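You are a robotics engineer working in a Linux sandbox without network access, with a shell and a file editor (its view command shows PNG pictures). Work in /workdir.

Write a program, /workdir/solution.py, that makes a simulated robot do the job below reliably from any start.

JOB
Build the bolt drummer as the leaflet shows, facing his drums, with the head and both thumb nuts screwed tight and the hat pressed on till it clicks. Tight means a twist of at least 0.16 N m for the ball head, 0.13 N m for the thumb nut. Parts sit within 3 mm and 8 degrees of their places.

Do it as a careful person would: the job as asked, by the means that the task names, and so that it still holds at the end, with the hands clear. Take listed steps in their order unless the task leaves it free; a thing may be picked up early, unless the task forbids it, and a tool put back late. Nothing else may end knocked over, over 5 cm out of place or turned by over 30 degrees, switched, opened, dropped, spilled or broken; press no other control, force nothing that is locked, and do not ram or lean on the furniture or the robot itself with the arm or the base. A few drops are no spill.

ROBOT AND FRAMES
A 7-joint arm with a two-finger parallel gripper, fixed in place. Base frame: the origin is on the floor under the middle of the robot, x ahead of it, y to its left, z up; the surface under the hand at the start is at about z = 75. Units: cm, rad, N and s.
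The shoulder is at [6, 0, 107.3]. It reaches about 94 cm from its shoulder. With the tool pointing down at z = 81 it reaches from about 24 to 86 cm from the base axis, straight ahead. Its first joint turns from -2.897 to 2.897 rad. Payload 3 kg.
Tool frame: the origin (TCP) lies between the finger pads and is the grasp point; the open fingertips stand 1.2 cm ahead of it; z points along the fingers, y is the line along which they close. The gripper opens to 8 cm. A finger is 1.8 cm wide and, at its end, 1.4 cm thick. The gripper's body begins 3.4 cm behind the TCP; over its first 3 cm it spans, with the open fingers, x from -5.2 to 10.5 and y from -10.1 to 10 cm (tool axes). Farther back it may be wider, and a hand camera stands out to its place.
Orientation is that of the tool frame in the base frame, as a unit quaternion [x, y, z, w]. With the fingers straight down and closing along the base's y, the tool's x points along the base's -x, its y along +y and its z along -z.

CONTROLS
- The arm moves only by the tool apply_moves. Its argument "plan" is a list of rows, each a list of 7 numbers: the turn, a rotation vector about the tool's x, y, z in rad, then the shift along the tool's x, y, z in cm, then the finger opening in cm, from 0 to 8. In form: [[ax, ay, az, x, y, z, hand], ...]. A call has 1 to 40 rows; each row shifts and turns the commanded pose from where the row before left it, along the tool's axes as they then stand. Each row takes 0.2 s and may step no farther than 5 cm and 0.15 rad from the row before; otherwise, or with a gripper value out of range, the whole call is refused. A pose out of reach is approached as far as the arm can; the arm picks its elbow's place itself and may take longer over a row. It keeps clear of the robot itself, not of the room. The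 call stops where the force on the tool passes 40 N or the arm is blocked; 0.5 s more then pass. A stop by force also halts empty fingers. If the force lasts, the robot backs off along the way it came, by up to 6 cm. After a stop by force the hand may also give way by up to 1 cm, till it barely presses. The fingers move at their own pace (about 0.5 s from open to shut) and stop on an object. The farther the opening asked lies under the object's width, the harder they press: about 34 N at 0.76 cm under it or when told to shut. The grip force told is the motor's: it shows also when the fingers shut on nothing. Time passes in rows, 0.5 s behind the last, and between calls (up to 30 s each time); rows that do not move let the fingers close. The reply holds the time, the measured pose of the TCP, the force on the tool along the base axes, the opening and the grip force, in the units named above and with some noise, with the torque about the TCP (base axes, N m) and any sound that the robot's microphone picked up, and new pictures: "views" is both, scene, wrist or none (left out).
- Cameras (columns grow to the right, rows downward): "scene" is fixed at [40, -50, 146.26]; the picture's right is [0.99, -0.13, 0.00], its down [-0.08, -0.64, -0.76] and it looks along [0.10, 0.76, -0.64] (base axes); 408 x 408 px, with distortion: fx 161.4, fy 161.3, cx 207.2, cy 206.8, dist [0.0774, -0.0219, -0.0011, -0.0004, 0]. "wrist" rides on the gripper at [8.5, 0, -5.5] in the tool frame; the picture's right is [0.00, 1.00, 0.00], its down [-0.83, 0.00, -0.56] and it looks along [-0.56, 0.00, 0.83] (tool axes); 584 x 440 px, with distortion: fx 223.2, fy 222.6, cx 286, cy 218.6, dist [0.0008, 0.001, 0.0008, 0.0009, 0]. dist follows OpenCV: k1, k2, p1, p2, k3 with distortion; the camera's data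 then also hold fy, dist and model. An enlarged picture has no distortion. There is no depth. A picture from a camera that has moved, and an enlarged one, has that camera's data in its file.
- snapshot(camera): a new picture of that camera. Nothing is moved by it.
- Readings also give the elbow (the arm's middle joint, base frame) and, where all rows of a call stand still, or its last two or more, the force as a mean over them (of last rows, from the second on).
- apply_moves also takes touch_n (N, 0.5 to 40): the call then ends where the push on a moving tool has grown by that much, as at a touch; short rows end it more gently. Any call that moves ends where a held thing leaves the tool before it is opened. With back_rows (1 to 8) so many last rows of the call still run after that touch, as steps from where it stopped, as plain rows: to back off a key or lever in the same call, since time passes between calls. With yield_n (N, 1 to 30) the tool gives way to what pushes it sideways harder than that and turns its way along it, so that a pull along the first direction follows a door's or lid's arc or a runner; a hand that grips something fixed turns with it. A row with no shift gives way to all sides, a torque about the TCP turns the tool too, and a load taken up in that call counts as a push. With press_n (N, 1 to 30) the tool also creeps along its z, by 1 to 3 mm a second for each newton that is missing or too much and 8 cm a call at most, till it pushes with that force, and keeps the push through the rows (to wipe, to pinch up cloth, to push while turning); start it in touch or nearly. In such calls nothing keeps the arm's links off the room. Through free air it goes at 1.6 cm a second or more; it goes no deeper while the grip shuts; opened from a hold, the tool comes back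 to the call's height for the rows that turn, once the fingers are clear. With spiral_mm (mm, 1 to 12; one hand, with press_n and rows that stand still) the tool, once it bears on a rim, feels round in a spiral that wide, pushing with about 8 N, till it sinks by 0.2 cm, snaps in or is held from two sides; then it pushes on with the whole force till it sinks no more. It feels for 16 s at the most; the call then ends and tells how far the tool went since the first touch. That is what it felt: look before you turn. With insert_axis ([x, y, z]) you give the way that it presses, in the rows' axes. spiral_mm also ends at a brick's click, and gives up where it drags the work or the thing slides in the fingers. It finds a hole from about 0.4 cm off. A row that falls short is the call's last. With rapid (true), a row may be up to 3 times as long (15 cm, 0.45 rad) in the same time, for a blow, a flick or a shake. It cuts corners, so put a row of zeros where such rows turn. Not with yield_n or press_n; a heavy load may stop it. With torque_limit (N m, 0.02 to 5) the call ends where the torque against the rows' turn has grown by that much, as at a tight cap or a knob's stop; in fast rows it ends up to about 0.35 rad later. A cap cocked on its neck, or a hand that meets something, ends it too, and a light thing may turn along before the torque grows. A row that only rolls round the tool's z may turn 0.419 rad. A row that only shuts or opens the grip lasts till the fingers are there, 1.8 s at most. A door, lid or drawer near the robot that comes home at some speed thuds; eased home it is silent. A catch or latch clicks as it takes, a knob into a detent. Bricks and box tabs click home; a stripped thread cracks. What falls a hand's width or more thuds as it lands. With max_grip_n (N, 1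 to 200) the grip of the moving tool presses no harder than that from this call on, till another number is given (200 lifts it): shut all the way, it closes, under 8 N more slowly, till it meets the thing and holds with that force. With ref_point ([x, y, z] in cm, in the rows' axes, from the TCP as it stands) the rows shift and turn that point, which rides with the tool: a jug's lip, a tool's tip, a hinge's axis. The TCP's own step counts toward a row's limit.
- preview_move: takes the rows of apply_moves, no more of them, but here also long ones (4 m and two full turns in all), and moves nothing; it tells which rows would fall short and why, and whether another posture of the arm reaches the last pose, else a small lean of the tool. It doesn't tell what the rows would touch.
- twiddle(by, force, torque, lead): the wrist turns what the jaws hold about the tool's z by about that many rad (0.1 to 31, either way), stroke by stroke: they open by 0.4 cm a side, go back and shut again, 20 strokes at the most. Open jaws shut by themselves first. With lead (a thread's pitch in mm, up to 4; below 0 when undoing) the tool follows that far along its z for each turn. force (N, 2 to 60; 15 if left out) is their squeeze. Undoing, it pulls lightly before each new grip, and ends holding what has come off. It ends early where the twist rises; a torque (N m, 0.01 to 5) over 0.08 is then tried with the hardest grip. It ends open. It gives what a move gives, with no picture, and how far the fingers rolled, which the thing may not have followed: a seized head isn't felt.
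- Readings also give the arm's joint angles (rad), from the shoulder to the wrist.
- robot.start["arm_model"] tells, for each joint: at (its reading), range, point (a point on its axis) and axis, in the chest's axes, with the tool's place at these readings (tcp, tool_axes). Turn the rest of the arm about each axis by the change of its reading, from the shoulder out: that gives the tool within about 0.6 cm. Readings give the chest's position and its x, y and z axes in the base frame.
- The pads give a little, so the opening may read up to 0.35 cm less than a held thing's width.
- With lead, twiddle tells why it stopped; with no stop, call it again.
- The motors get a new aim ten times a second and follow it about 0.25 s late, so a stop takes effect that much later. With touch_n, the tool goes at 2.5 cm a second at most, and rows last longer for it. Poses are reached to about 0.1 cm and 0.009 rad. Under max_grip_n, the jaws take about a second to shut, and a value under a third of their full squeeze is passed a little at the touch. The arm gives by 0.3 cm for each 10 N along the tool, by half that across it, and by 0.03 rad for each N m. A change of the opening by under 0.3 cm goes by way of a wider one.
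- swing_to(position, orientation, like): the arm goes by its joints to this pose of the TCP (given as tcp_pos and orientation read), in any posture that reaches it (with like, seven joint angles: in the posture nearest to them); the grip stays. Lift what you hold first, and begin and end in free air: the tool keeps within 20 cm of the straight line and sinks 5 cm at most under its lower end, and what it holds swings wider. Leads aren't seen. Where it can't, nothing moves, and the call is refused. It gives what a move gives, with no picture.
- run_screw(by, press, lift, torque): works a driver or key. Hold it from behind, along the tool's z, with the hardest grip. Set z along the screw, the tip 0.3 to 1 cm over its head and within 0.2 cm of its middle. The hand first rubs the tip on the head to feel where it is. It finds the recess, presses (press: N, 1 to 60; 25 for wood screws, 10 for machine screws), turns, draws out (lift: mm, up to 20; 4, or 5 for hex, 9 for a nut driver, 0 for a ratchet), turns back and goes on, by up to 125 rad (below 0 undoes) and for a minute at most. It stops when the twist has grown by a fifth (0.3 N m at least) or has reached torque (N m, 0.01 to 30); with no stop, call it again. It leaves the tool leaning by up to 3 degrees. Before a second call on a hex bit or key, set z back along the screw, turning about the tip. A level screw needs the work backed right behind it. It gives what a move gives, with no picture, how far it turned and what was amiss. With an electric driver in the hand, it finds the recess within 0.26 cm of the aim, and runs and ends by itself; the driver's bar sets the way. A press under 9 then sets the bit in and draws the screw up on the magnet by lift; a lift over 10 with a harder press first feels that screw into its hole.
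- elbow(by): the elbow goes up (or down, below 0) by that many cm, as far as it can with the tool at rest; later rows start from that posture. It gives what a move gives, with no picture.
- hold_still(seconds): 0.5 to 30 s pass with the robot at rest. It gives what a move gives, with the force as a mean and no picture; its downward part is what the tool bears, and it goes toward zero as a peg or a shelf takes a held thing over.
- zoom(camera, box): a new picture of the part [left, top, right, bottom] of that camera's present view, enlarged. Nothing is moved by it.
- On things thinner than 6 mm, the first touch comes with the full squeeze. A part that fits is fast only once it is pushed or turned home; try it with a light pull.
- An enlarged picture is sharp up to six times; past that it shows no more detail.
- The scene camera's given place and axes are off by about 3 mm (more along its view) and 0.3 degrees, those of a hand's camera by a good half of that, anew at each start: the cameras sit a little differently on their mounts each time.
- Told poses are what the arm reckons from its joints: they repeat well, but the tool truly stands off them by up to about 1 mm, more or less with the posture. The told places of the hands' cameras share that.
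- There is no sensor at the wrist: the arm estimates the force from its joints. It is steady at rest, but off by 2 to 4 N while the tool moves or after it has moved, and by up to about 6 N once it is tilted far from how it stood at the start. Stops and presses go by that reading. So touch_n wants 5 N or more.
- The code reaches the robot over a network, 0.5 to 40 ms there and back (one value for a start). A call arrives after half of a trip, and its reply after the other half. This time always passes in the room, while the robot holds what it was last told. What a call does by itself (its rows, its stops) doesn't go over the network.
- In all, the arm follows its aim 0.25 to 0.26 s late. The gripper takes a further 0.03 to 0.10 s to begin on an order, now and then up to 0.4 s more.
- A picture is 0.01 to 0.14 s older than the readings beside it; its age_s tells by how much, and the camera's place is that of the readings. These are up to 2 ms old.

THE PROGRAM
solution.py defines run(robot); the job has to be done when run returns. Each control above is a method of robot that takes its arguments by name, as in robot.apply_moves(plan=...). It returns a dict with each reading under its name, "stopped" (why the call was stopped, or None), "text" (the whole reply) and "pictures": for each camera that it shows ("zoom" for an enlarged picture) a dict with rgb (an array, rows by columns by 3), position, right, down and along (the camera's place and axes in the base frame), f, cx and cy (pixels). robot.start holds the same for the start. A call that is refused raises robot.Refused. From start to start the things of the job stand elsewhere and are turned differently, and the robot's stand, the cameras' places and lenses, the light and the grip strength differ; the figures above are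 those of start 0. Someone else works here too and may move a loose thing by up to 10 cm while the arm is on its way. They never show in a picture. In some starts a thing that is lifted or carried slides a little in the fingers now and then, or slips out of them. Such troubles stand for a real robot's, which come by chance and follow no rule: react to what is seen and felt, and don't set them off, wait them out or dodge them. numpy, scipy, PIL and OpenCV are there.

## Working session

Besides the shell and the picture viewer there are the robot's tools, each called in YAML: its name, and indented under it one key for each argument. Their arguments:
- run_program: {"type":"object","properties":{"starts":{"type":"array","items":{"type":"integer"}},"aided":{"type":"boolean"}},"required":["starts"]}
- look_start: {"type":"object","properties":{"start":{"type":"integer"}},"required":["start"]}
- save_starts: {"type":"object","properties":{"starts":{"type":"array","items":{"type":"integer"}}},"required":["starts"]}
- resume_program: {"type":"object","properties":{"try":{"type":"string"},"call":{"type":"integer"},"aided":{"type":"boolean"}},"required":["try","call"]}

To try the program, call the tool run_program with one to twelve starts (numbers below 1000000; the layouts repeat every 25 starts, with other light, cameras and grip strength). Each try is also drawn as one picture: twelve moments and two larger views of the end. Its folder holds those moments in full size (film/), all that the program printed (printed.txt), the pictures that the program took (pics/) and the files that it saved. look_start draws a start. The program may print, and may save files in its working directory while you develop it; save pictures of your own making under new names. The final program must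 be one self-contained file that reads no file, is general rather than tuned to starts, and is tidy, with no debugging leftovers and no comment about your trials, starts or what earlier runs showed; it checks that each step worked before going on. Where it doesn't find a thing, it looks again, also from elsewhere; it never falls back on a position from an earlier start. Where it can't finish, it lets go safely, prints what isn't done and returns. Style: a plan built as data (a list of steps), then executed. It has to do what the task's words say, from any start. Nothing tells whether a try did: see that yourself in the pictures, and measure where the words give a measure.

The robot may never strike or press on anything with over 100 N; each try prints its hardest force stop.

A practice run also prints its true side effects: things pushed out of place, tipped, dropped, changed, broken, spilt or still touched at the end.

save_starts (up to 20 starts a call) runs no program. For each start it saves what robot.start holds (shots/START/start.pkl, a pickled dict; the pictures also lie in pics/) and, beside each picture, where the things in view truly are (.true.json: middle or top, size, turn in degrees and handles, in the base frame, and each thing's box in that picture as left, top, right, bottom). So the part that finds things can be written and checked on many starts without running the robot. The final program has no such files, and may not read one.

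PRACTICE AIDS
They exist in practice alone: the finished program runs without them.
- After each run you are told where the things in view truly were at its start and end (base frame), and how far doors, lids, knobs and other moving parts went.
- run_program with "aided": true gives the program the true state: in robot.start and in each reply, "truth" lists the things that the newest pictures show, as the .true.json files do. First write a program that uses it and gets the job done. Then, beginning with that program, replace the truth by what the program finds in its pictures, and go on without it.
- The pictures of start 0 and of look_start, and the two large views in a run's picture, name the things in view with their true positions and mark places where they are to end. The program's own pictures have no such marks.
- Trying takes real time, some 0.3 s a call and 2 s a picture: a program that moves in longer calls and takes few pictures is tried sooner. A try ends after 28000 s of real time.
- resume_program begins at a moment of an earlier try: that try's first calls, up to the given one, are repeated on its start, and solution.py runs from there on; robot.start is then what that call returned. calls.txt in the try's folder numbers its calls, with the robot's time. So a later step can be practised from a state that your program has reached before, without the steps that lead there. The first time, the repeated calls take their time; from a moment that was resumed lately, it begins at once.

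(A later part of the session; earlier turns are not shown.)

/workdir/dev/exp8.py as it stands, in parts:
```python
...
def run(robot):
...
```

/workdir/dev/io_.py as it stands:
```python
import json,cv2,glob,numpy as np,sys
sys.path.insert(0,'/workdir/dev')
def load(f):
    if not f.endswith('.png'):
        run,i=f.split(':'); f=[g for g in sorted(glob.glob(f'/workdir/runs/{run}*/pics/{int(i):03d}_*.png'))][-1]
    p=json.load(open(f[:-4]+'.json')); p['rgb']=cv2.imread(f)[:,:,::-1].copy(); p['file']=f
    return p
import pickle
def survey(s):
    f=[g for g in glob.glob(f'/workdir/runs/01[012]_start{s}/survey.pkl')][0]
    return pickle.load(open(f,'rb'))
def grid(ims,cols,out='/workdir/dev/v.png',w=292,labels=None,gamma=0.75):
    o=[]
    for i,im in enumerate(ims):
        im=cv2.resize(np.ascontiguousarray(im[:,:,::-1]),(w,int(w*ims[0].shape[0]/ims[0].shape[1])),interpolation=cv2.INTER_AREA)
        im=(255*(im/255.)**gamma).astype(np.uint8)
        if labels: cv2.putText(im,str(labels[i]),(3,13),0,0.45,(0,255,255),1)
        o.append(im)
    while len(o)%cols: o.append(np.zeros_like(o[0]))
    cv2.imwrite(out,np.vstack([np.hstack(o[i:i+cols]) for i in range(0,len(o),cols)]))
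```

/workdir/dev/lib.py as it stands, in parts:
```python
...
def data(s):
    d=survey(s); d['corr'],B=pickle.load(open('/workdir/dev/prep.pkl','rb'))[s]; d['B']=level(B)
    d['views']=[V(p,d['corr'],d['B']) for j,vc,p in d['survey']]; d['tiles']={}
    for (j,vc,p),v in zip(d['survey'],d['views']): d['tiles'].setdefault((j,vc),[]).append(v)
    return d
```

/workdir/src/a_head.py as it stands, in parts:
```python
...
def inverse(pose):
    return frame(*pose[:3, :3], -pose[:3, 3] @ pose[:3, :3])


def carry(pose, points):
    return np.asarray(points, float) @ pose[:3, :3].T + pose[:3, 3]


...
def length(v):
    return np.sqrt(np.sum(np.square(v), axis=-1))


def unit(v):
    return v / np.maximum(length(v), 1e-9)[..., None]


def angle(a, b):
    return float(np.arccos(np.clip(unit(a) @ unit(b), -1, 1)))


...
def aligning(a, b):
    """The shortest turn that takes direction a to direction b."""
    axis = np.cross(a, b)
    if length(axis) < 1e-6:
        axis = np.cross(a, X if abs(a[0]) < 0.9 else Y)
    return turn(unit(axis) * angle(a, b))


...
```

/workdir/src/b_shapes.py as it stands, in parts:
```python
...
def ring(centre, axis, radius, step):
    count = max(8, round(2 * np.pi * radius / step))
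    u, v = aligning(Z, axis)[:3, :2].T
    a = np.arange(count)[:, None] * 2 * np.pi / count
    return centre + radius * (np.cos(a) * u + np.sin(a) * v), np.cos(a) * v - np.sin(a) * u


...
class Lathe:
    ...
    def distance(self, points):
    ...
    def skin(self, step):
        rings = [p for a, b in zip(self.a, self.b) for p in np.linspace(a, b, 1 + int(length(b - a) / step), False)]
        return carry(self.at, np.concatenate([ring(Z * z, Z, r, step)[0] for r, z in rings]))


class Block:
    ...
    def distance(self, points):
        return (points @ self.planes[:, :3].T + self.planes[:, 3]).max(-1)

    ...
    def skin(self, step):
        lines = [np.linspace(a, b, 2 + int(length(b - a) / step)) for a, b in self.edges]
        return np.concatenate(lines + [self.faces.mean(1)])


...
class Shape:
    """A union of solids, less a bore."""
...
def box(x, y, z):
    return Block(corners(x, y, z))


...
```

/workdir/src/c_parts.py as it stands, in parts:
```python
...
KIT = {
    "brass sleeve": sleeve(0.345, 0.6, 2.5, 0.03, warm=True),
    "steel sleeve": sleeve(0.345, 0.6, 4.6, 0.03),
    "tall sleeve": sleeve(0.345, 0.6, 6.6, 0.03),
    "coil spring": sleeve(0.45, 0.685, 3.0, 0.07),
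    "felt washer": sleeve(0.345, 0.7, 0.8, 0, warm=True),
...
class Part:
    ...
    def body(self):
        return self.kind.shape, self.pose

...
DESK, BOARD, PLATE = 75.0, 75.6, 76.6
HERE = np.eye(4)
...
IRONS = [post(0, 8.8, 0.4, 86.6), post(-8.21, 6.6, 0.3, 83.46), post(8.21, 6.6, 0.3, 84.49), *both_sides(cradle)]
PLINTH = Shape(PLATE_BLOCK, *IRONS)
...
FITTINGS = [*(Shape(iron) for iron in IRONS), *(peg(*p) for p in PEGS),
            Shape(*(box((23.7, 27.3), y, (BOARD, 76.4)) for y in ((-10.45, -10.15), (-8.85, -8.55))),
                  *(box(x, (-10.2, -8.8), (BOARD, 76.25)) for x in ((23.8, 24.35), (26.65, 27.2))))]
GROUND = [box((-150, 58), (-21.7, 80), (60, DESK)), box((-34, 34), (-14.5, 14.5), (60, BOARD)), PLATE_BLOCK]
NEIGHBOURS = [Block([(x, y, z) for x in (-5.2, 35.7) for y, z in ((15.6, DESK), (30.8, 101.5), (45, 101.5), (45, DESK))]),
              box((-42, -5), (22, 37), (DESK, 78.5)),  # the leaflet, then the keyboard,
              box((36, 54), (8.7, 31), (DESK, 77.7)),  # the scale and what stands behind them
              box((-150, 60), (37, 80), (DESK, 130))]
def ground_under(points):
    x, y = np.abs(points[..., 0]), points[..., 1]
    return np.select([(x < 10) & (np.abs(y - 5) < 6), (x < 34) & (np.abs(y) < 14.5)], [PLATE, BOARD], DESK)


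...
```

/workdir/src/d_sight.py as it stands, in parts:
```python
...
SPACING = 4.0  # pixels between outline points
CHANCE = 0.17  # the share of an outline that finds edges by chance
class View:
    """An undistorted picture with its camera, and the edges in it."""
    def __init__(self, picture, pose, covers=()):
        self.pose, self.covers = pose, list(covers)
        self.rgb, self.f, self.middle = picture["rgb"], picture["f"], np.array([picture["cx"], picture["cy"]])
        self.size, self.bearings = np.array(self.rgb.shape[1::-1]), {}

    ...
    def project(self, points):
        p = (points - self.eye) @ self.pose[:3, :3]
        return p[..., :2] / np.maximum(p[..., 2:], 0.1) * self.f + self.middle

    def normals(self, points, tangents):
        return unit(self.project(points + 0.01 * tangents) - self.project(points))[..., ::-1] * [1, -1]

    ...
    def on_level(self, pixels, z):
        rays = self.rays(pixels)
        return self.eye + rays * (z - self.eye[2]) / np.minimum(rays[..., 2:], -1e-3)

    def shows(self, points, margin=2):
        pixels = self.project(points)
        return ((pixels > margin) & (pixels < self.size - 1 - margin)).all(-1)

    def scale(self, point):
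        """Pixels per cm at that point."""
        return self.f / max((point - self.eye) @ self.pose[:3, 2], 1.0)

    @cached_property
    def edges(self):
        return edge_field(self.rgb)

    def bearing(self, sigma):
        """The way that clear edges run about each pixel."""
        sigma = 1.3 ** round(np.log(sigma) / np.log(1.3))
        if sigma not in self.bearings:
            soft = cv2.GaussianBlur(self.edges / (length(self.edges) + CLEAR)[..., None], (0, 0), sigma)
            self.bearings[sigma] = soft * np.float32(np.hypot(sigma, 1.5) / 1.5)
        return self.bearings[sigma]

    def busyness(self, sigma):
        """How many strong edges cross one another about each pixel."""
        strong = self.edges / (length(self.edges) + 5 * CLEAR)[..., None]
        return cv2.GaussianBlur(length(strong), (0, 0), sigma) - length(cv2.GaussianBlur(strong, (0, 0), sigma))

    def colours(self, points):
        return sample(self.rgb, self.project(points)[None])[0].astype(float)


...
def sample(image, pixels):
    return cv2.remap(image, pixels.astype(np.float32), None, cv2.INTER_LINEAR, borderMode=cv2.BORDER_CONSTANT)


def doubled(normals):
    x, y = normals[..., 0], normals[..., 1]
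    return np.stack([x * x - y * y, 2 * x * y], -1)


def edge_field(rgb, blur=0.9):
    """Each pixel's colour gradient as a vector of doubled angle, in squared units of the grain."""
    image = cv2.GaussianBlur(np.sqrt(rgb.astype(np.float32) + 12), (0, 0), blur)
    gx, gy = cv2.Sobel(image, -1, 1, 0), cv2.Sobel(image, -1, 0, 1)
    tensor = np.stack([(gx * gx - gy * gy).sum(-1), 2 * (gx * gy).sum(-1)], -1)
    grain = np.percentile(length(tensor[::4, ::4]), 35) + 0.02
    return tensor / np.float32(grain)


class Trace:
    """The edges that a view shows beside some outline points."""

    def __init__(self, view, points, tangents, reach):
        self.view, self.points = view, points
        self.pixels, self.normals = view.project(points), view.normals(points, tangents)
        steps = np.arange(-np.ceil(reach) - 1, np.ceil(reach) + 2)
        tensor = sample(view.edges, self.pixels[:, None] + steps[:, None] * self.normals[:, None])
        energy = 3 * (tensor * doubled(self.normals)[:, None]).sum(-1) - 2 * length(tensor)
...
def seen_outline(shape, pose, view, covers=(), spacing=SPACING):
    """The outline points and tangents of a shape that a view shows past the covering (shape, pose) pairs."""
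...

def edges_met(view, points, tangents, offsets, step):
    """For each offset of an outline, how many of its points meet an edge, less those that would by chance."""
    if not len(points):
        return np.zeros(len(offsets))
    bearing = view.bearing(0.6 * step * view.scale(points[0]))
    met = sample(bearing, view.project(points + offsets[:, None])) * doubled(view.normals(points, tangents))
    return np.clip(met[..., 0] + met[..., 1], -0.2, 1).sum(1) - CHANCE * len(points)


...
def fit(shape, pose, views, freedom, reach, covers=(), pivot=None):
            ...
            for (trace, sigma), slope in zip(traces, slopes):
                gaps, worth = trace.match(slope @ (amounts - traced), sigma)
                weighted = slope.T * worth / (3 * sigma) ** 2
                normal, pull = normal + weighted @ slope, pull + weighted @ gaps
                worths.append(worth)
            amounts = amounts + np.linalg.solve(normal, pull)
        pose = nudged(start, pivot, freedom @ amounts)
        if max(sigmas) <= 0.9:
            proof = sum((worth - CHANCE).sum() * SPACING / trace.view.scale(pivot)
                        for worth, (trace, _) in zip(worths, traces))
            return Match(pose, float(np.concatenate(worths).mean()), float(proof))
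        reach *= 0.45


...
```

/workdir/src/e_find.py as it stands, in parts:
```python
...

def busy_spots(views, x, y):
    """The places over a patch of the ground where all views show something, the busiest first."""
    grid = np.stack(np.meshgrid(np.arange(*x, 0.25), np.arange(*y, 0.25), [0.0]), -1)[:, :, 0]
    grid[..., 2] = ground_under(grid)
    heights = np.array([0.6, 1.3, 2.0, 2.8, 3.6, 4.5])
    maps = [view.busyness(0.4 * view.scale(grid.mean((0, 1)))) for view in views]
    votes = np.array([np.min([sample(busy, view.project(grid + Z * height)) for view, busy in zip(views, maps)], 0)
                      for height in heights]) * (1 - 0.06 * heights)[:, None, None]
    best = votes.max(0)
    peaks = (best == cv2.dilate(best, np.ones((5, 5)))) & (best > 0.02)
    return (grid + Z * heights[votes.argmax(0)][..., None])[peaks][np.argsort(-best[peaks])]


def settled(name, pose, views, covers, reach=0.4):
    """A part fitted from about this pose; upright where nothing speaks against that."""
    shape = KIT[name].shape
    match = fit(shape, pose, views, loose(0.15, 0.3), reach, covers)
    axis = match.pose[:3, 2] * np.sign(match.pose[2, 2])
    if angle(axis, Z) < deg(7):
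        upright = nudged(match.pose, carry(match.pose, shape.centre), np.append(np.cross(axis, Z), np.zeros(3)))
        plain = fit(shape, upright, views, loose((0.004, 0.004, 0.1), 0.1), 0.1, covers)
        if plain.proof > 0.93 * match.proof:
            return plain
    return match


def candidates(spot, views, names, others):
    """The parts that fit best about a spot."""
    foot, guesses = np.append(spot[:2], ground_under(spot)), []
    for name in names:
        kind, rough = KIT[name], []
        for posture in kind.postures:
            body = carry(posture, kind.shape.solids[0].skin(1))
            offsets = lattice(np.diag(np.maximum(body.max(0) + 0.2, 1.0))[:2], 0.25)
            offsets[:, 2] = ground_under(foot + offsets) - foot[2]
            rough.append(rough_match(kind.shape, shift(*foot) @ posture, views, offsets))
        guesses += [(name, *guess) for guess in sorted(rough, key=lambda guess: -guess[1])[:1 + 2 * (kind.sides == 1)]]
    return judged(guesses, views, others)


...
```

```bash
cd /workdir; kill -- -$(cat /tmp/bash_jobs.1000/bce8256b5d73/pid) 2>/dev/null; grep -c . /tmp/bash_jobs.1000/bce8256b5d73/stdout; grep "==" /tmp/bash_jobs.1000/bce8256b5d73/stdout; head -40 /tmp/bash_jobs.1000/bce8256b5d73/stdout | cut -c1-130; ps aux --sort=-%cpu | head -4 | cut -c1-150
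```

```text
297
== start 5 time 475.2 88
== start 0 time 1072.0 200
== start 5 time 475.2 88
ok  large cymbal    [-27.   -7.4  76.9] tilt 0/0 sup 0.66 proof 28.9 rough 39.2 warm 0.51 low 1.06 depth 0.04
BAD large cymbal    [-27.   -7.1  75.9] tilt 180/- sup 0.39 proof 4.1 rough 29.1 warm 0.50 low 0.09 depth 0.25
BAD large cymbal    [-27.   -7.3  75.8] tilt 180/- sup 0.58 proof 8.9 rough 25.7 warm 0.50 low -0.03 depth 0.13
BAD steel sleeve    [-32.1 -12.2  76.3] tilt 85/- sup 0.33 proof 5.9 rough 7.8 warm -0.21 low -0.05 depth 0.00
BAD leg nut         [-32.    0.7  77.8] tilt 0/- sup 0.26 proof 0.8 rough 2.2 warm -0.21 low 0.08 depth 0.00
BAD tall sleeve     [-34.6  -6.5  75.5] tilt 90/- sup 0.29 proof 5.7 rough 4.8 warm 0.13 low -0.07 depth 0.00
BAD felt washer     [-34.4  -3.   75.7] tilt 80/- sup 0.30 proof 2.0 rough 2.1 warm 0.11 low -0.10 depth 0.17
ok  felt washer     [-7.5 -7.  76.8] tilt 0/0 sup 0.64 proof 10.4 rough 16.9 warm 0.41 low 0.76 depth 0.04
BAD copper drum     [-19.7 -15.9  76.3] tilt 88/- sup 0.28 proof 5.1 rough 16.9 warm 0.31 low -0.09 depth 0.00
BAD thumb nut       [-21.3  -4.9  76.2] tilt 0/- sup 0.45 proof 10.2 rough 19.5 warm 0.01 low 0.03 depth 0.00
BAD arm nut         [-7.8  0.5 77.2] tilt 156/- sup 0.55 proof 14.7 rough 23.6 warm 0.00 low -0.19 depth 0.00
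ok  six-sided drum  [-15.8   0.3  76.3] tilt 180/0 sup 0.70 proof 9.7 rough 12.0 warm -0.23 low -0.08 depth 0.00
BAD tall sleeve     [-15.6 -15.1  75.6] tilt 88/- sup 0.34 proof 6.2 rough 11.6 warm 0.07 low -0.06 depth 0.11
BAD coil spring     [-13.6 -15.9  75.7] tilt 79/- sup 0.27 proof 2.9 rough 13.5 warm 0.03 low -0.27 depth 0.13
BAD coil spring     [-21.8 -13.   76.3] tilt 86/- sup 0.28 proof 3.3 rough 10.5 warm -0.23 low -0.08 depth 0.00
BAD steel sleeve    [-18.  -12.2  76.3] tilt 86/- sup 0.31 proof 5.3 rough 7.4 warm -0.23 low -0.07 depth 0.01
BAD steel sleeve    [-23.8 -12.2  76.3] tilt 85/- sup 0.31 proof 4.9 rough 7.1 warm -0.22 low -0.07 depth 0.00
BAD copper drum     [-19.8 -14.   76.9] tilt 94/- sup 0.42 proof 9.5 rough 7.0 warm -0.23 low -0.07 depth 0.24
BAD long nut        [ -6.6 -13.1  76.4] tilt 86/- sup 0.32 proof 6.8 rough 5.2 warm -0.24 low -0.16 depth 0.00
BAD arm nut         [ 6.8  0.3 77.2] tilt 150/- sup 0.58 proof 17.7 rough 27.1 warm -0.01 low -0.23 depth 0.00
BAD hat             [ 12.5 -17.7  75.5] tilt 0/- sup 0.60 proof 23.6 rough 27.1 warm -0.02 low -0.04 depth 0.00
ok  ball bearing    [ 10.5 -13.7  77.6] tilt 87/34 sup 0.44 proof 26.6 rough 28.1 warm 0.01 low -0.04 depth 0.00
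BAD tall sleeve     [ -3.7 -11.3  76.3] tilt 86/- sup 0.32 proof 6.9 rough 5.9 warm -0.24 low -0.16 depth 0.00
BAD steel sleeve    [ -1.8 -12.3  76.3] tilt 85/- sup 0.37 proof 7.7 rough 8.2 warm -0.24 low -0.04 depth 0.00
BAD brass sleeve    [ -1.8 -13.4  76.2] tilt 86/- sup 0.49 proof 4.5 rough 5.6 warm -0.24 low -0.09 depth 0.12
BAD tall sleeve     [ 15.7 -11.3  76.2] tilt 85/- sup 0.32 proof 6.8 rough 9.3 warm -0.24 low -0.24 depth 0.00
BAD brass sleeve    [  0.1 -13.4  76.2] tilt 85/- sup 0.39 proof 6.1 rough 5.1 warm -0.24 low -0.05 depth 0.00
BAD leg nut         [ 0.6 -1.2 77. ] tilt 47/- sup 0.25 proof 6.1 rough 13.1 warm -0.24 low -0.03 depth 0.22
BAD steel sleeve    [  7.9 -12.3  76.3] tilt 85/- sup 0.35 proof 6.7 rough 8.1 warm -0.24 low -0.08 depth 0.00
BAD brass sleeve    [  0.3 -13.4  76.2] tilt 86/- sup 0.42 proof 3.9 rough 5.1 warm -0.24 low -0.07 depth 0.13
ok  steel sleeve    [20.6 -3.6 77.9] tilt 0/0 sup 0.46 proof 11.8 rough 17.5 warm -0.27 low -0.01 depth 0.02
ok  arm nut         [ 23.8 -16.   77.3] tilt 53/55 sup 0.46 proof 29.8 rough 21.1 warm 0.06 low 0.01 depth 0.00
BAD long nut        [25.3 -9.7 76.6] tilt 86/- sup 0.36 proof 8.8 rough 20.9 warm 0.17 low -0.03 depth 0.23
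BAD thumb nut       [25.1 -0.5 76.1] tilt 6/- sup 0.34 proof 4.3 rough 9.0 warm -0.06 low -0.18 depth 0.00
BAD steel sleeve    [ 33.4 -12.4  76.2] tilt 86/- sup 0.33 proof 6.2 rough 5.2 warm -0.23 low -0.13 depth 0.00
BAD tall sleeve     [ 16.5 -11.3  76.1] tilt 86/- sup 0.37 proof 6.1 rough 6.5 warm -0.24 low -0.31 depth 0.13
BAD long nut        [ 14.4 -13.1  76.4] tilt 86/- sup 0.39 proof 7.5 rough 8.2 warm -0.24 low -0.12 depth 0.17
BAD steel sleeve    [ 31.5 -12.4  76.1] tilt 88/- sup 0.26 proof 3.3 rough 8.9 warm -0.24 low -0.21 depth 0.00
BAD brass sleeve    [ 29.6 -13.4  76.3] tilt 87/- sup 0.29 proof 3.6 rough 5.2 warm -0.24 low 0.01 depth 0.00
USER       PID %CPU %MEM    VSZ   RSS TTY      STAT START   TIME COMMAND
root         1  0.2  0.3  65144 13060 ?        S<Ll 09:48   0:58 /process_api --firecracker-init --addr 0.0.0.0:2024 --max-ws-buffer-size 32768 --bloc
root      3220  0.2  0.0      0     0 ?        I    14:03   0:24 [kdamond.0]
```

```bash
cd /workdir && cat > dev/tspots.py <<'EOF'
exec(open('/workdir/dev/lib.py').read())
us=np.linspace(-47,35,5); N={'steel hat':'hat'}
def busy(view,sigma,k):
    e=length(view.edges); strong=view.edges*(e/(e*e+k*k))[...,None]
    return cv2.GaussianBlur(length(strong), (0, 0), sigma) - length(cv2.GaussianBlur(strong, (0, 0), sigma))
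def grain(rgb):
    image = cv2.GaussianBlur(np.sqrt(rgb.astype(np.float32) + 12), (0, 0), .9)
    gx, gy = cv2.Sobel(image, -1, 1, 0), cv2.Sobel(image, -1, 0, 1)
    t = np.stack([(gx * gx - gy * gy).sum(-1), 2 * (gx * gy).sum(-1)], -1); return np.percentile(length(t[::4, ::4]), 35) + 0.02
for K in (4,10):
  allt=[];allf=[]
  for s in range(0,25,2):
    d=data(s); T=[(N.get(t['name'],t['name']),carry(inverse(d['B']),t['centre']),max(t['size'])) for t in d['things'] if N.get(t['name'],t['name']) in KIT]; best={}; G=[]
    for (j,vc),views in d['tiles'].items():
        x,y=(us[j]-.5,us[j+1]+.5),(-21.5,0.5) if vc<-10 else (-0.5,21.5)
        grid_ = np.stack(np.meshgrid(np.arange(*x, 0.25), np.arange(*y, 0.25), [0.0]), -1)[:, :, 0]; grid_[..., 2] = ground_under(grid_)
        heights = np.array([0.6, 1.3, 2.0, 2.8, 3.6, 4.5]); G+=[grain(v.rgb) for v in views]
        maps = [busy(v,0.4 * v.scale(grid_.mean((0, 1))),K/grain(v.rgb)) for v in views]
        votes = np.array([np.min([sample(b, v.project(grid_ + Z * h)) for v, b in zip(views, maps)], 0) for h in heights]) * (1 - 0.06 * heights)[:, None, None]
        b = votes.max(0); pk=(b == cv2.dilate(b, np.ones((5, 5)))) & (b > 0.005)
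        for p,w in zip((grid_ + Z * heights[votes.argmax(0)][..., None])[pk],b[pk]):
            i=np.argmin([length((t[1]-p)[:2])-t[2]/2 for t in T])
            if length((T[i][1]-p)[:2])<T[i][2]/2+.7: best[i]=max(best.get(i,0),w)
            elif min(f.distance(p) for f in FITTINGS)>.7 and min(n.distance(p) for n in NEIGHBOURS)>.3: allf.append(w)
    allt+=[(round(float(best.get(i,0)),3),T[i][0],s) for i in range(len(T))]
    if K==4: print(s,'grain',np.round(np.median(G),2),end='; ')
  print('\nK',K,sorted(allt)[:16]); print('others per start above',[(t,round(np.sum(np.array(allf)>t)/13,1)) for t in (.01,.02,.03,.05,.08,.12)])
EOF
export OMP_NUM_THREADS=1 OPENBLAS_NUM_THREADS=1; timeout 300 python3 dev/tspots.py
cat > dev/prof.py <<'EOF'
exec(open('/workdir/dev/lib.py').read())
import cProfile,pstats
d=data(5); vs=d['tiles'][(3,-17)]; others=[(f,HERE) for f in FITTINGS]
candidates(np.array([23,-16,76.]),vs,list(KIT),others)
cProfile.run("r=candidates(np.array([23.2,-16,76.]),vs,list(KIT),others)",'/tmp/p'); pstats.Stats('/tmp/p').sort_stats('cumtime').print_stats(22)
print(sum(len(k.postures) for k in KIT.values()))
EOF
timeout 200 python3 dev/prof.py | cut -c1-130 | tail -32
```

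```text
0 grain 0.07; 2 grain 0.13; 4 grain 0.07; 6 grain 0.08; 8 grain 0.09; 10 grain 0.21; 12 grain 0.17; 14 grain 0.2; 16 grain 0.07; 18 grain 0.07; 20 grain 0.1; 22 grain 0.08; 24 grain 0.08; 
K 4 [(0.123, 'copper drum', 6), (0.129, 'copper drum', 2), (0.129, 'copper drum', 8), (0.132, 'copper drum', 10), (0.133, 'copper drum', 12), (0.146, 'six-sided drum', 8), (0.147, 'copper drum', 4), (0.15, 'copper drum', 18), (0.159, 'copper drum', 0), (0.181, 'copper drum', 20), (0.186, 'six-sided drum', 18), (0.189, 'six-sided drum', 16), (0.194, 'long nut', 0), (0.194, 'tall sleeve', 18), (0.201, 'six-sided drum', 10), (0.204, 'long nut', 22)]
others per start above [(0.01, np.float64(520.1)), (0.02, np.float64(417.5)), (0.03, np.float64(368.2)), (0.05, np.float64(298.8)), (0.08, np.float64(192.2)), (0.12, np.float64(83.1))]

K 10 [(0.083, 'copper drum', 0), (0.086, 'copper drum', 6), (0.087, 'copper drum', 8), (0.089, 'copper drum', 2), (0.093, 'copper drum', 12), (0.097, 'six-sided drum', 8), (0.101, 'copper drum', 10), (0.102, 'copper drum', 4), (0.109, 'copper drum', 18), (0.118, 'tall sleeve', 18), (0.121, 'copper drum', 20), (0.123, 'hat', 4), (0.128, 'tall sleeve', 16), (0.128, 'tall sleeve', 22), (0.131, 'tall sleeve', 10), (0.135, 'six-sided drum', 16)]
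others per start above [(0.01, np.float64(286.8)), (0.02, np.float64(192.2)), (0.03, np.float64(130.6)), (0.05, np.float64(60.1)), (0.08, np.float64(32.2)), (0.12, np.float64(22.2))]

         943967 function calls in 2.682 seconds

   Ordered by: cumulative time
   List reduced from 221 to 22 due to restriction <22>

   ncalls  tottime  percall  cumtime  percall filename:lineno(function)
        1    0.000    0.000    2.682    2.682 {built-in method builtins.exec}
        1    0.000    0.000    2.682    2.682 <string>:1(<module>)
        1    0.013    0.013    2.682    2.682 /workdir/src/e_find.py:71(candidates)
      545    0.032    0.000    1.327    0.002 /workdir/src/e_find.py:10(rough_match)
     1090    0.319    0.000    1.173    0.001 /workdir/src/d_sight.py:139(edges_met)
        1    0.000    0.000    0.585    0.585 /workdir/src/e_find.py:85(judged)
     4540    0.582    0.000    0.585    0.000 /workdir/src/d_sight.py:22(project)
        6    0.000    0.000    0.574    0.096 /workdir/src/e_find.py:58(settled)
        6    0.005    0.001    0.573    0.095 /workdir/src/d_sight.py:165(fit)
       36    0.003    0.000    0.529    0.015 /workdir/src/d_sight.py:119(seen_outline)
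       38    0.004    0.000    0.501    0.013 /workdir/src/b_shapes.py:172(outline)
     2219    0.054    0.000    0.462    0.000 /workdir/src/b_shapes.py:13(ring)
     2219    0.014    0.000    0.398    0.000 /workdir/src/a_head.py:70(aligning)
      133    0.008    0.000    0.344    0.003 /workdir/src/b_shapes.py:58(skin)
      420    0.002    0.000    0.307    0.001 /workdir/src/b_shapes.py:138(distance)
    24643    0.078    0.000    0.288    0.000 /workdir/src/a_head.py:54(length)
       38    0.011    0.000    0.281    0.007 /workdir/src/b_shapes.py:154(hides)
      369    0.026    0.000    0.227    0.001 /workdir/src/b_shapes.py:80(skin)
    37818    0.219    0.000    0.219    0.000 {method 'reduce' of 'numpy.ufunc' objects}
     1359    0.089    0.000    0.193    0.000 /workdir/src/b_shapes.py:91(distance)


545
```

```bash
cd /workdir && python3 - <<'EOF'
p='/workdir/src/d_sight.py'; s=open(p).read()
a=s.index('    def busyness'); b=s.index('    def colours')
s=s[:a]+'''    def without(self, bodies):
        """The same view less the edges that some known bodies account for."""
        known = np.zeros((*self.rgb.shape[:2], 3), np.float32)
        for shape, pose in bodies:
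            if shape.radius > 5 or self.shows(carry(pose, shape.centre), -3 * self.scale(carry(pose, shape.centre))):
                points, tangents = seen_outline(shape, pose, self)
                x, y = np.rint(self.project(points)).astype(int).T
                known[y, x] = np.column_stack([doubled(self.normals(points, tangents)), np.ones(len(x))])
        known = cv2.boxFilter(known, -1, (9, 9), normalize=False)
        along = (unit(known[..., :2]) * unit(self.edges)).sum(-1) * (known[..., 2] > 0.5)
        view = View(self.picture, self.pose, self.covers)
        view.edges = self.edges * np.clip(2.5 - 3 * along, 0, 1)[..., None] ** 2
        return view

'''+s[b:]
s=s.replace("self.pose, self.covers = pose, list(covers)","self.picture, self.pose, self.covers = picture, pose, list(covers)")
s=s.replace('''    return np.clip(met[..., 0] + met[..., 1], -0.2, 1).sum(1) - CHANCE * len(points)
''','''    return np.clip(met[..., 0] + met[..., 1], -0.2, 1), ways
''').replace('''    met = sample(bearing, view.project(points + offsets[:, None])) * doubled(view.normals(points, tangents))
''','''    ways = doubled(view.normals(points, tangents))
    met = sample(bearing, view.project_shifted(points, offsets)) * ways.astype(np.float32)
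''').replace("    return np.clip(met[..., 0] + met[..., 1], -0.2, 1), ways\n","    return all_round(np.clip(met[..., 0] + met[..., 1], -0.2, 1), ways)\n")
s=s.replace('''def edges_met(''','''def all_round(worths, ways):
    """The sum of what outline points found beyond chance; it counts less where all their edges run one way."""
    total = (worths - CHANCE).sum(-1)
    return total - np.minimum(length((worths - CHANCE) @ ways), np.abs(total)) ** 2 / (np.abs(total) + 1e-9)


def edges_met(''').replace('"""For each offset of an outline, how many of its points meet an edge, less those that would by chance."""','"""For each offset of an outline, about how many of its points meet an edge."""')
s=s.replace('''    def normals(self''','''    def project_shifted(self, points, offsets):
        """The pixels of the points (columns) at each offset (rows)."""
        axes = self.pose[:3, :3] @ [[self.f, 0, 0], [0, self.f, 0], [*self.middle, 1]]
        x, y, z = np.float32((points - self.eye) @ axes).T[:, None] + np.float32(offsets @ axes).T[..., None]
        return np.stack([x / z, y / z], -1)

    def normals(self''')
s=s.replace('''            proof = sum((worth - CHANCE).sum() * SPACING / trace.view.scale(pivot)
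''','''            proof = sum(all_round(worth, doubled(trace.normals)) * SPACING / trace.view.scale(pivot)
''')
s=s.replace('''    grain = np.percentile(length(tensor[::4, ::4]), 35) + 0.02
''','''    grain = np.percentile(length(tensor[::4, ::4]), 35) + 0.02
''')
open(p,'w').write(s)

p='/workdir/src/b_shapes.py'; s=open(p).read()
s=s.replace("    u, v = aligning(Z, axis)[:3, :2].T\n","    u, v = (X, Y) if axis is Z else aligning(Z, axis)[:3, :2].T\n")
open(p,'w').write(s)

p='/workdir/src/c_parts.py'; s=open(p).read()
s=s.replace('''    @cached_property
    def height(self):
        return float(self.shape.solids[0].skin(1)[:, 2].max())
''','''    @cached_property
    def trunk(self):
        """Points on its main body."""
        return self.shape.solids[0].skin(1)

    @cached_property
    def height(self):
        return float(self.trunk[:, 2].max())
''')
s=s.replace("box((-34, 34), (-14.5, 14.5), (60, BOARD))","box((-34, 34), (-14.5, 14.5), (DESK, BOARD))")
open(p,'w').write(s)

p='/workdir/src/e_find.py'; s=open(p).read()
s=s.replace("kind.shape.solids[0].skin(1)","kind.trunk")
a=s.index('def busy_spots'); b=s.index('def settled')
s=s[:a]+'''def busyness(view):
    """How much strong edge lies about each pixel, apart from the things at the back of the desk."""
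    pixels = np.stack(np.meshgrid(*(np.arange(0, side, 4.0) for side in view.size)), -1)
    ground = view.on_level(pixels, DESK + 0.1)
    free = (np.min([block.distance(ground) for block in NEIGHBOURS], 0) > 0.5) & (ground[..., 1] > -21.3)
    energy = (length(view.edges) * view.grain)[::4, ::4] ** 2
    return cv2.GaussianBlur(energy / (energy + 100) * free, (0, 0), 0.1 * view.scale(np.median(ground, (0, 1))))


def busy_spots(views, x, y):
    """The places over a patch of the ground where all views show something, the busiest first."""
    grid = np.stack(np.meshgrid(np.arange(*x, 0.25), np.arange(*y, 0.25), [0.0]), -1)[:, :, 0]
    grid[..., 2] = ground_under(grid)
    heights = np.array([0.6, 1.3, 2.0, 2.8, 3.6, 4.5])
    maps = [busyness(view) for view in views]
    votes = np.array([np.min([sample(busy, view.project(grid + Z * height) / 4) for view, busy in zip(views, maps)], 0)
                      for height in heights]) * (1 - 0.06 * heights)[:, None, None]
    best = votes.max(0)
    peaks = (best == cv2.dilate(best, np.ones((5, 5)))) & (best > 0.01)
    return (grid + Z * heights[votes.argmax(0)][..., None])[peaks][np.argsort(-best[peaks])], np.sort(best[peaks])[::-1]


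'''+s[b:]
open(p,'w').write(s)

p='/workdir/src/d_sight.py'; s=open(p).read()
s=s.replace('''    @cached_property
    def edges(self):
        return edge_field(self.rgb)
''','''    @cached_property
    def gradients(self):
        """Each pixel's colour gradient, squared, as a vector of doubled angle."""
        image = cv2.GaussianBlur(np.sqrt(self.rgb.astype(np.float32) + 12), (0, 0), 0.9)
        gx, gy = cv2.Sobel(image, -1, 1, 0), cv2.Sobel(image, -1, 0, 1)
        return np.stack([(gx * gx - gy * gy).sum(-1), 2 * (gx * gy).sum(-1)], -1)

    @cached_property
    def edges(self):
        """The gradients in units of the picture's grain."""
        return self.gradients / self.grain

    @cached_property
    def grain(self):
        return np.float32(np.percentile(length(self.gradients[::4, ::4]), 35) + 0.02)
''')
a=s.index('def edge_field'); b=s.index('class Trace')
s=s[:a]+s[b:]
s=s.replace("        view.edges = self.edges * np.clip(2.5 - 3 * along, 0, 1)[..., None] ** 2\n","        view.grain, view.gradients = self.grain, self.gradients * np.clip(2.5 - 3 * along, 0, 1)[..., None] ** 2\n")
open(p,'w').write(s)
p='/workdir/src/e_find.py'; s=open(p).read()
s=s.replace("(length(view.edges) * view.grain)[::4, ::4] ** 2","length(view.gradients) ** 2")
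s=s.replace("cv2.GaussianBlur(energy / (energy + 100) * free,","cv2.GaussianBlur(cv2.blur(energy / (energy + KK), (4, 4))[::4, ::4] * free,")
open(p,'w').write(s)
EOF
cat > dev/tspots.py <<'EOF'
exec(open('/workdir/dev/lib.py').read())
import time
us=np.linspace(-47,35,5); N={'steel hat':'hat'}; BG=[(Shape(GROUND[1]),HERE),(PLINTH,HERE)]+[(f,HERE) for f in FITTINGS[len(IRONS):]]
R={k:([],[]) for k in (50,200,800)}
for s in range(0,25,2):
    d=data(s); T=[(N.get(t['name'],t['name']),carry(inverse(d['B']),t['centre']),max(t['size'])) for t in d['things'] if N.get(t['name'],t['name']) in KIT]
    t0=time.time(); W={k:[v.without(BG) for v in views] for k,views in d['tiles'].items()}; 
    if s==0: print(time.time()-t0)
    for KK in R:
        best={}
        for (j,vc),views in W.items():
            x,y=(us[j]-.5,us[j+1]+.5),(-21.5,0.5) if vc<-10 else (-0.5,21.5)
            for p,w in zip(*busy_spots(views,x,y)):
                i=np.argmin([length((t[1]-p)[:2])-t[2]/2 for t in T])
                if length((T[i][1]-p)[:2])<T[i][2]/2+1.2: best[i]=max(best.get(i,0),w)
                elif min(f.distance(p) for f in FITTINGS)>.7 and min(n.distance(p) for n in NEIGHBOURS)>.3: R[KK][1].append((w,*p,s))
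        R[KK][0].extend((round(float(best.get(i,0)),3),T[i][0],s) for i in range(len(T)))
for K,(allt,allf) in R.items():
    print('\nK',K,sorted(allt)[:14]); print('others per start above',[(t,round(float(np.sum(np.array(allf)[:,0]>t)/13),1)) for t in (.01,.02,.03,.05,.08,.12)])
F=np.array(R[200][1]); im=np.zeros((440,900,3),np.uint8)
for w,x,y,z,s in F:
    if w>.04: cv2.circle(im,(int((x+50)*10),int((22-y)*10)),int(2+w*20),(255,int((z-75)*45),80),1)
cv2.rectangle(im,(160,75),(840,365),(90,90,90)); cv2.rectangle(im,(400,110),(600,230),(90,90,90)); cv2.imwrite('/workdir/dev/v.png',im)
EOF
export OMP_NUM_THREADS=1 OPENBLAS_NUM_THREADS=1; timeout 400 python3 dev/tspots.py
```

```text
1.1190581321716309

K 50 [(0.0, 'steel sleeve', 10), (0.236, 'long nut', 16), (0.241, 'long nut', 0), (0.248, 'long nut', 20), (0.262, 'tall sleeve', 18), (0.264, 'tall sleeve', 2), (0.271, 'tall sleeve', 16), (0.288, 'long nut', 22), (0.293, 'tall sleeve', 0), (0.303, 'tall sleeve', 4), (0.307, 'felt washer', 24), (0.316, 'felt washer', 0), (0.316, 'felt washer', 4), (0.316, 'hat', 6)]
others per start above [(0.01, 338.7), (0.02, 299.5), (0.03, 260.4), (0.05, 176.7), (0.08, 84.3), (0.12, 30.1)]

K 200 [(0.163, 'long nut', 20), (0.204, 'tall sleeve', 18), (0.205, 'long nut', 16), (0.209, 'long nut', 0), (0.211, 'tall sleeve', 16), (0.213, 'wide washer', 0), (0.215, 'tall sleeve', 2), (0.228, 'tall sleeve', 4), (0.23, 'tall sleeve', 0), (0.235, 'wide washer', 22), (0.236, 'wide washer', 10), (0.239, 'felt washer', 4), (0.241, 'tall sleeve', 14), (0.242, 'tall sleeve', 20)]
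others per start above [(0.01, 232.9), (0.02, 134.5), (0.03, 78.5), (0.05, 32.1), (0.08, 16.5), (0.12, 10.8)]

K 800 [(0.107, 'long nut', 20), (0.148, 'wide washer', 0), (0.153, 'wide washer', 22), (0.155, 'wide washer', 6), (0.159, 'wide washer', 10), (0.16, 'wide washer', 16), (0.163, 'felt washer', 18), (0.165, 'wide washer', 8), (0.166, 'wide washer', 2), (0.168, 'wide washer', 18), (0.17, 'wide washer', 24), (0.173, 'tall sleeve', 4), (0.173, 'tall sleeve', 18), (0.174, 'long nut', 16)]
others per start above [(0.01, 65.8), (0.02, 26.0), (0.03, 17.9), (0.05, 13.5), (0.08, 9.7), (0.12, 6.9)]
```

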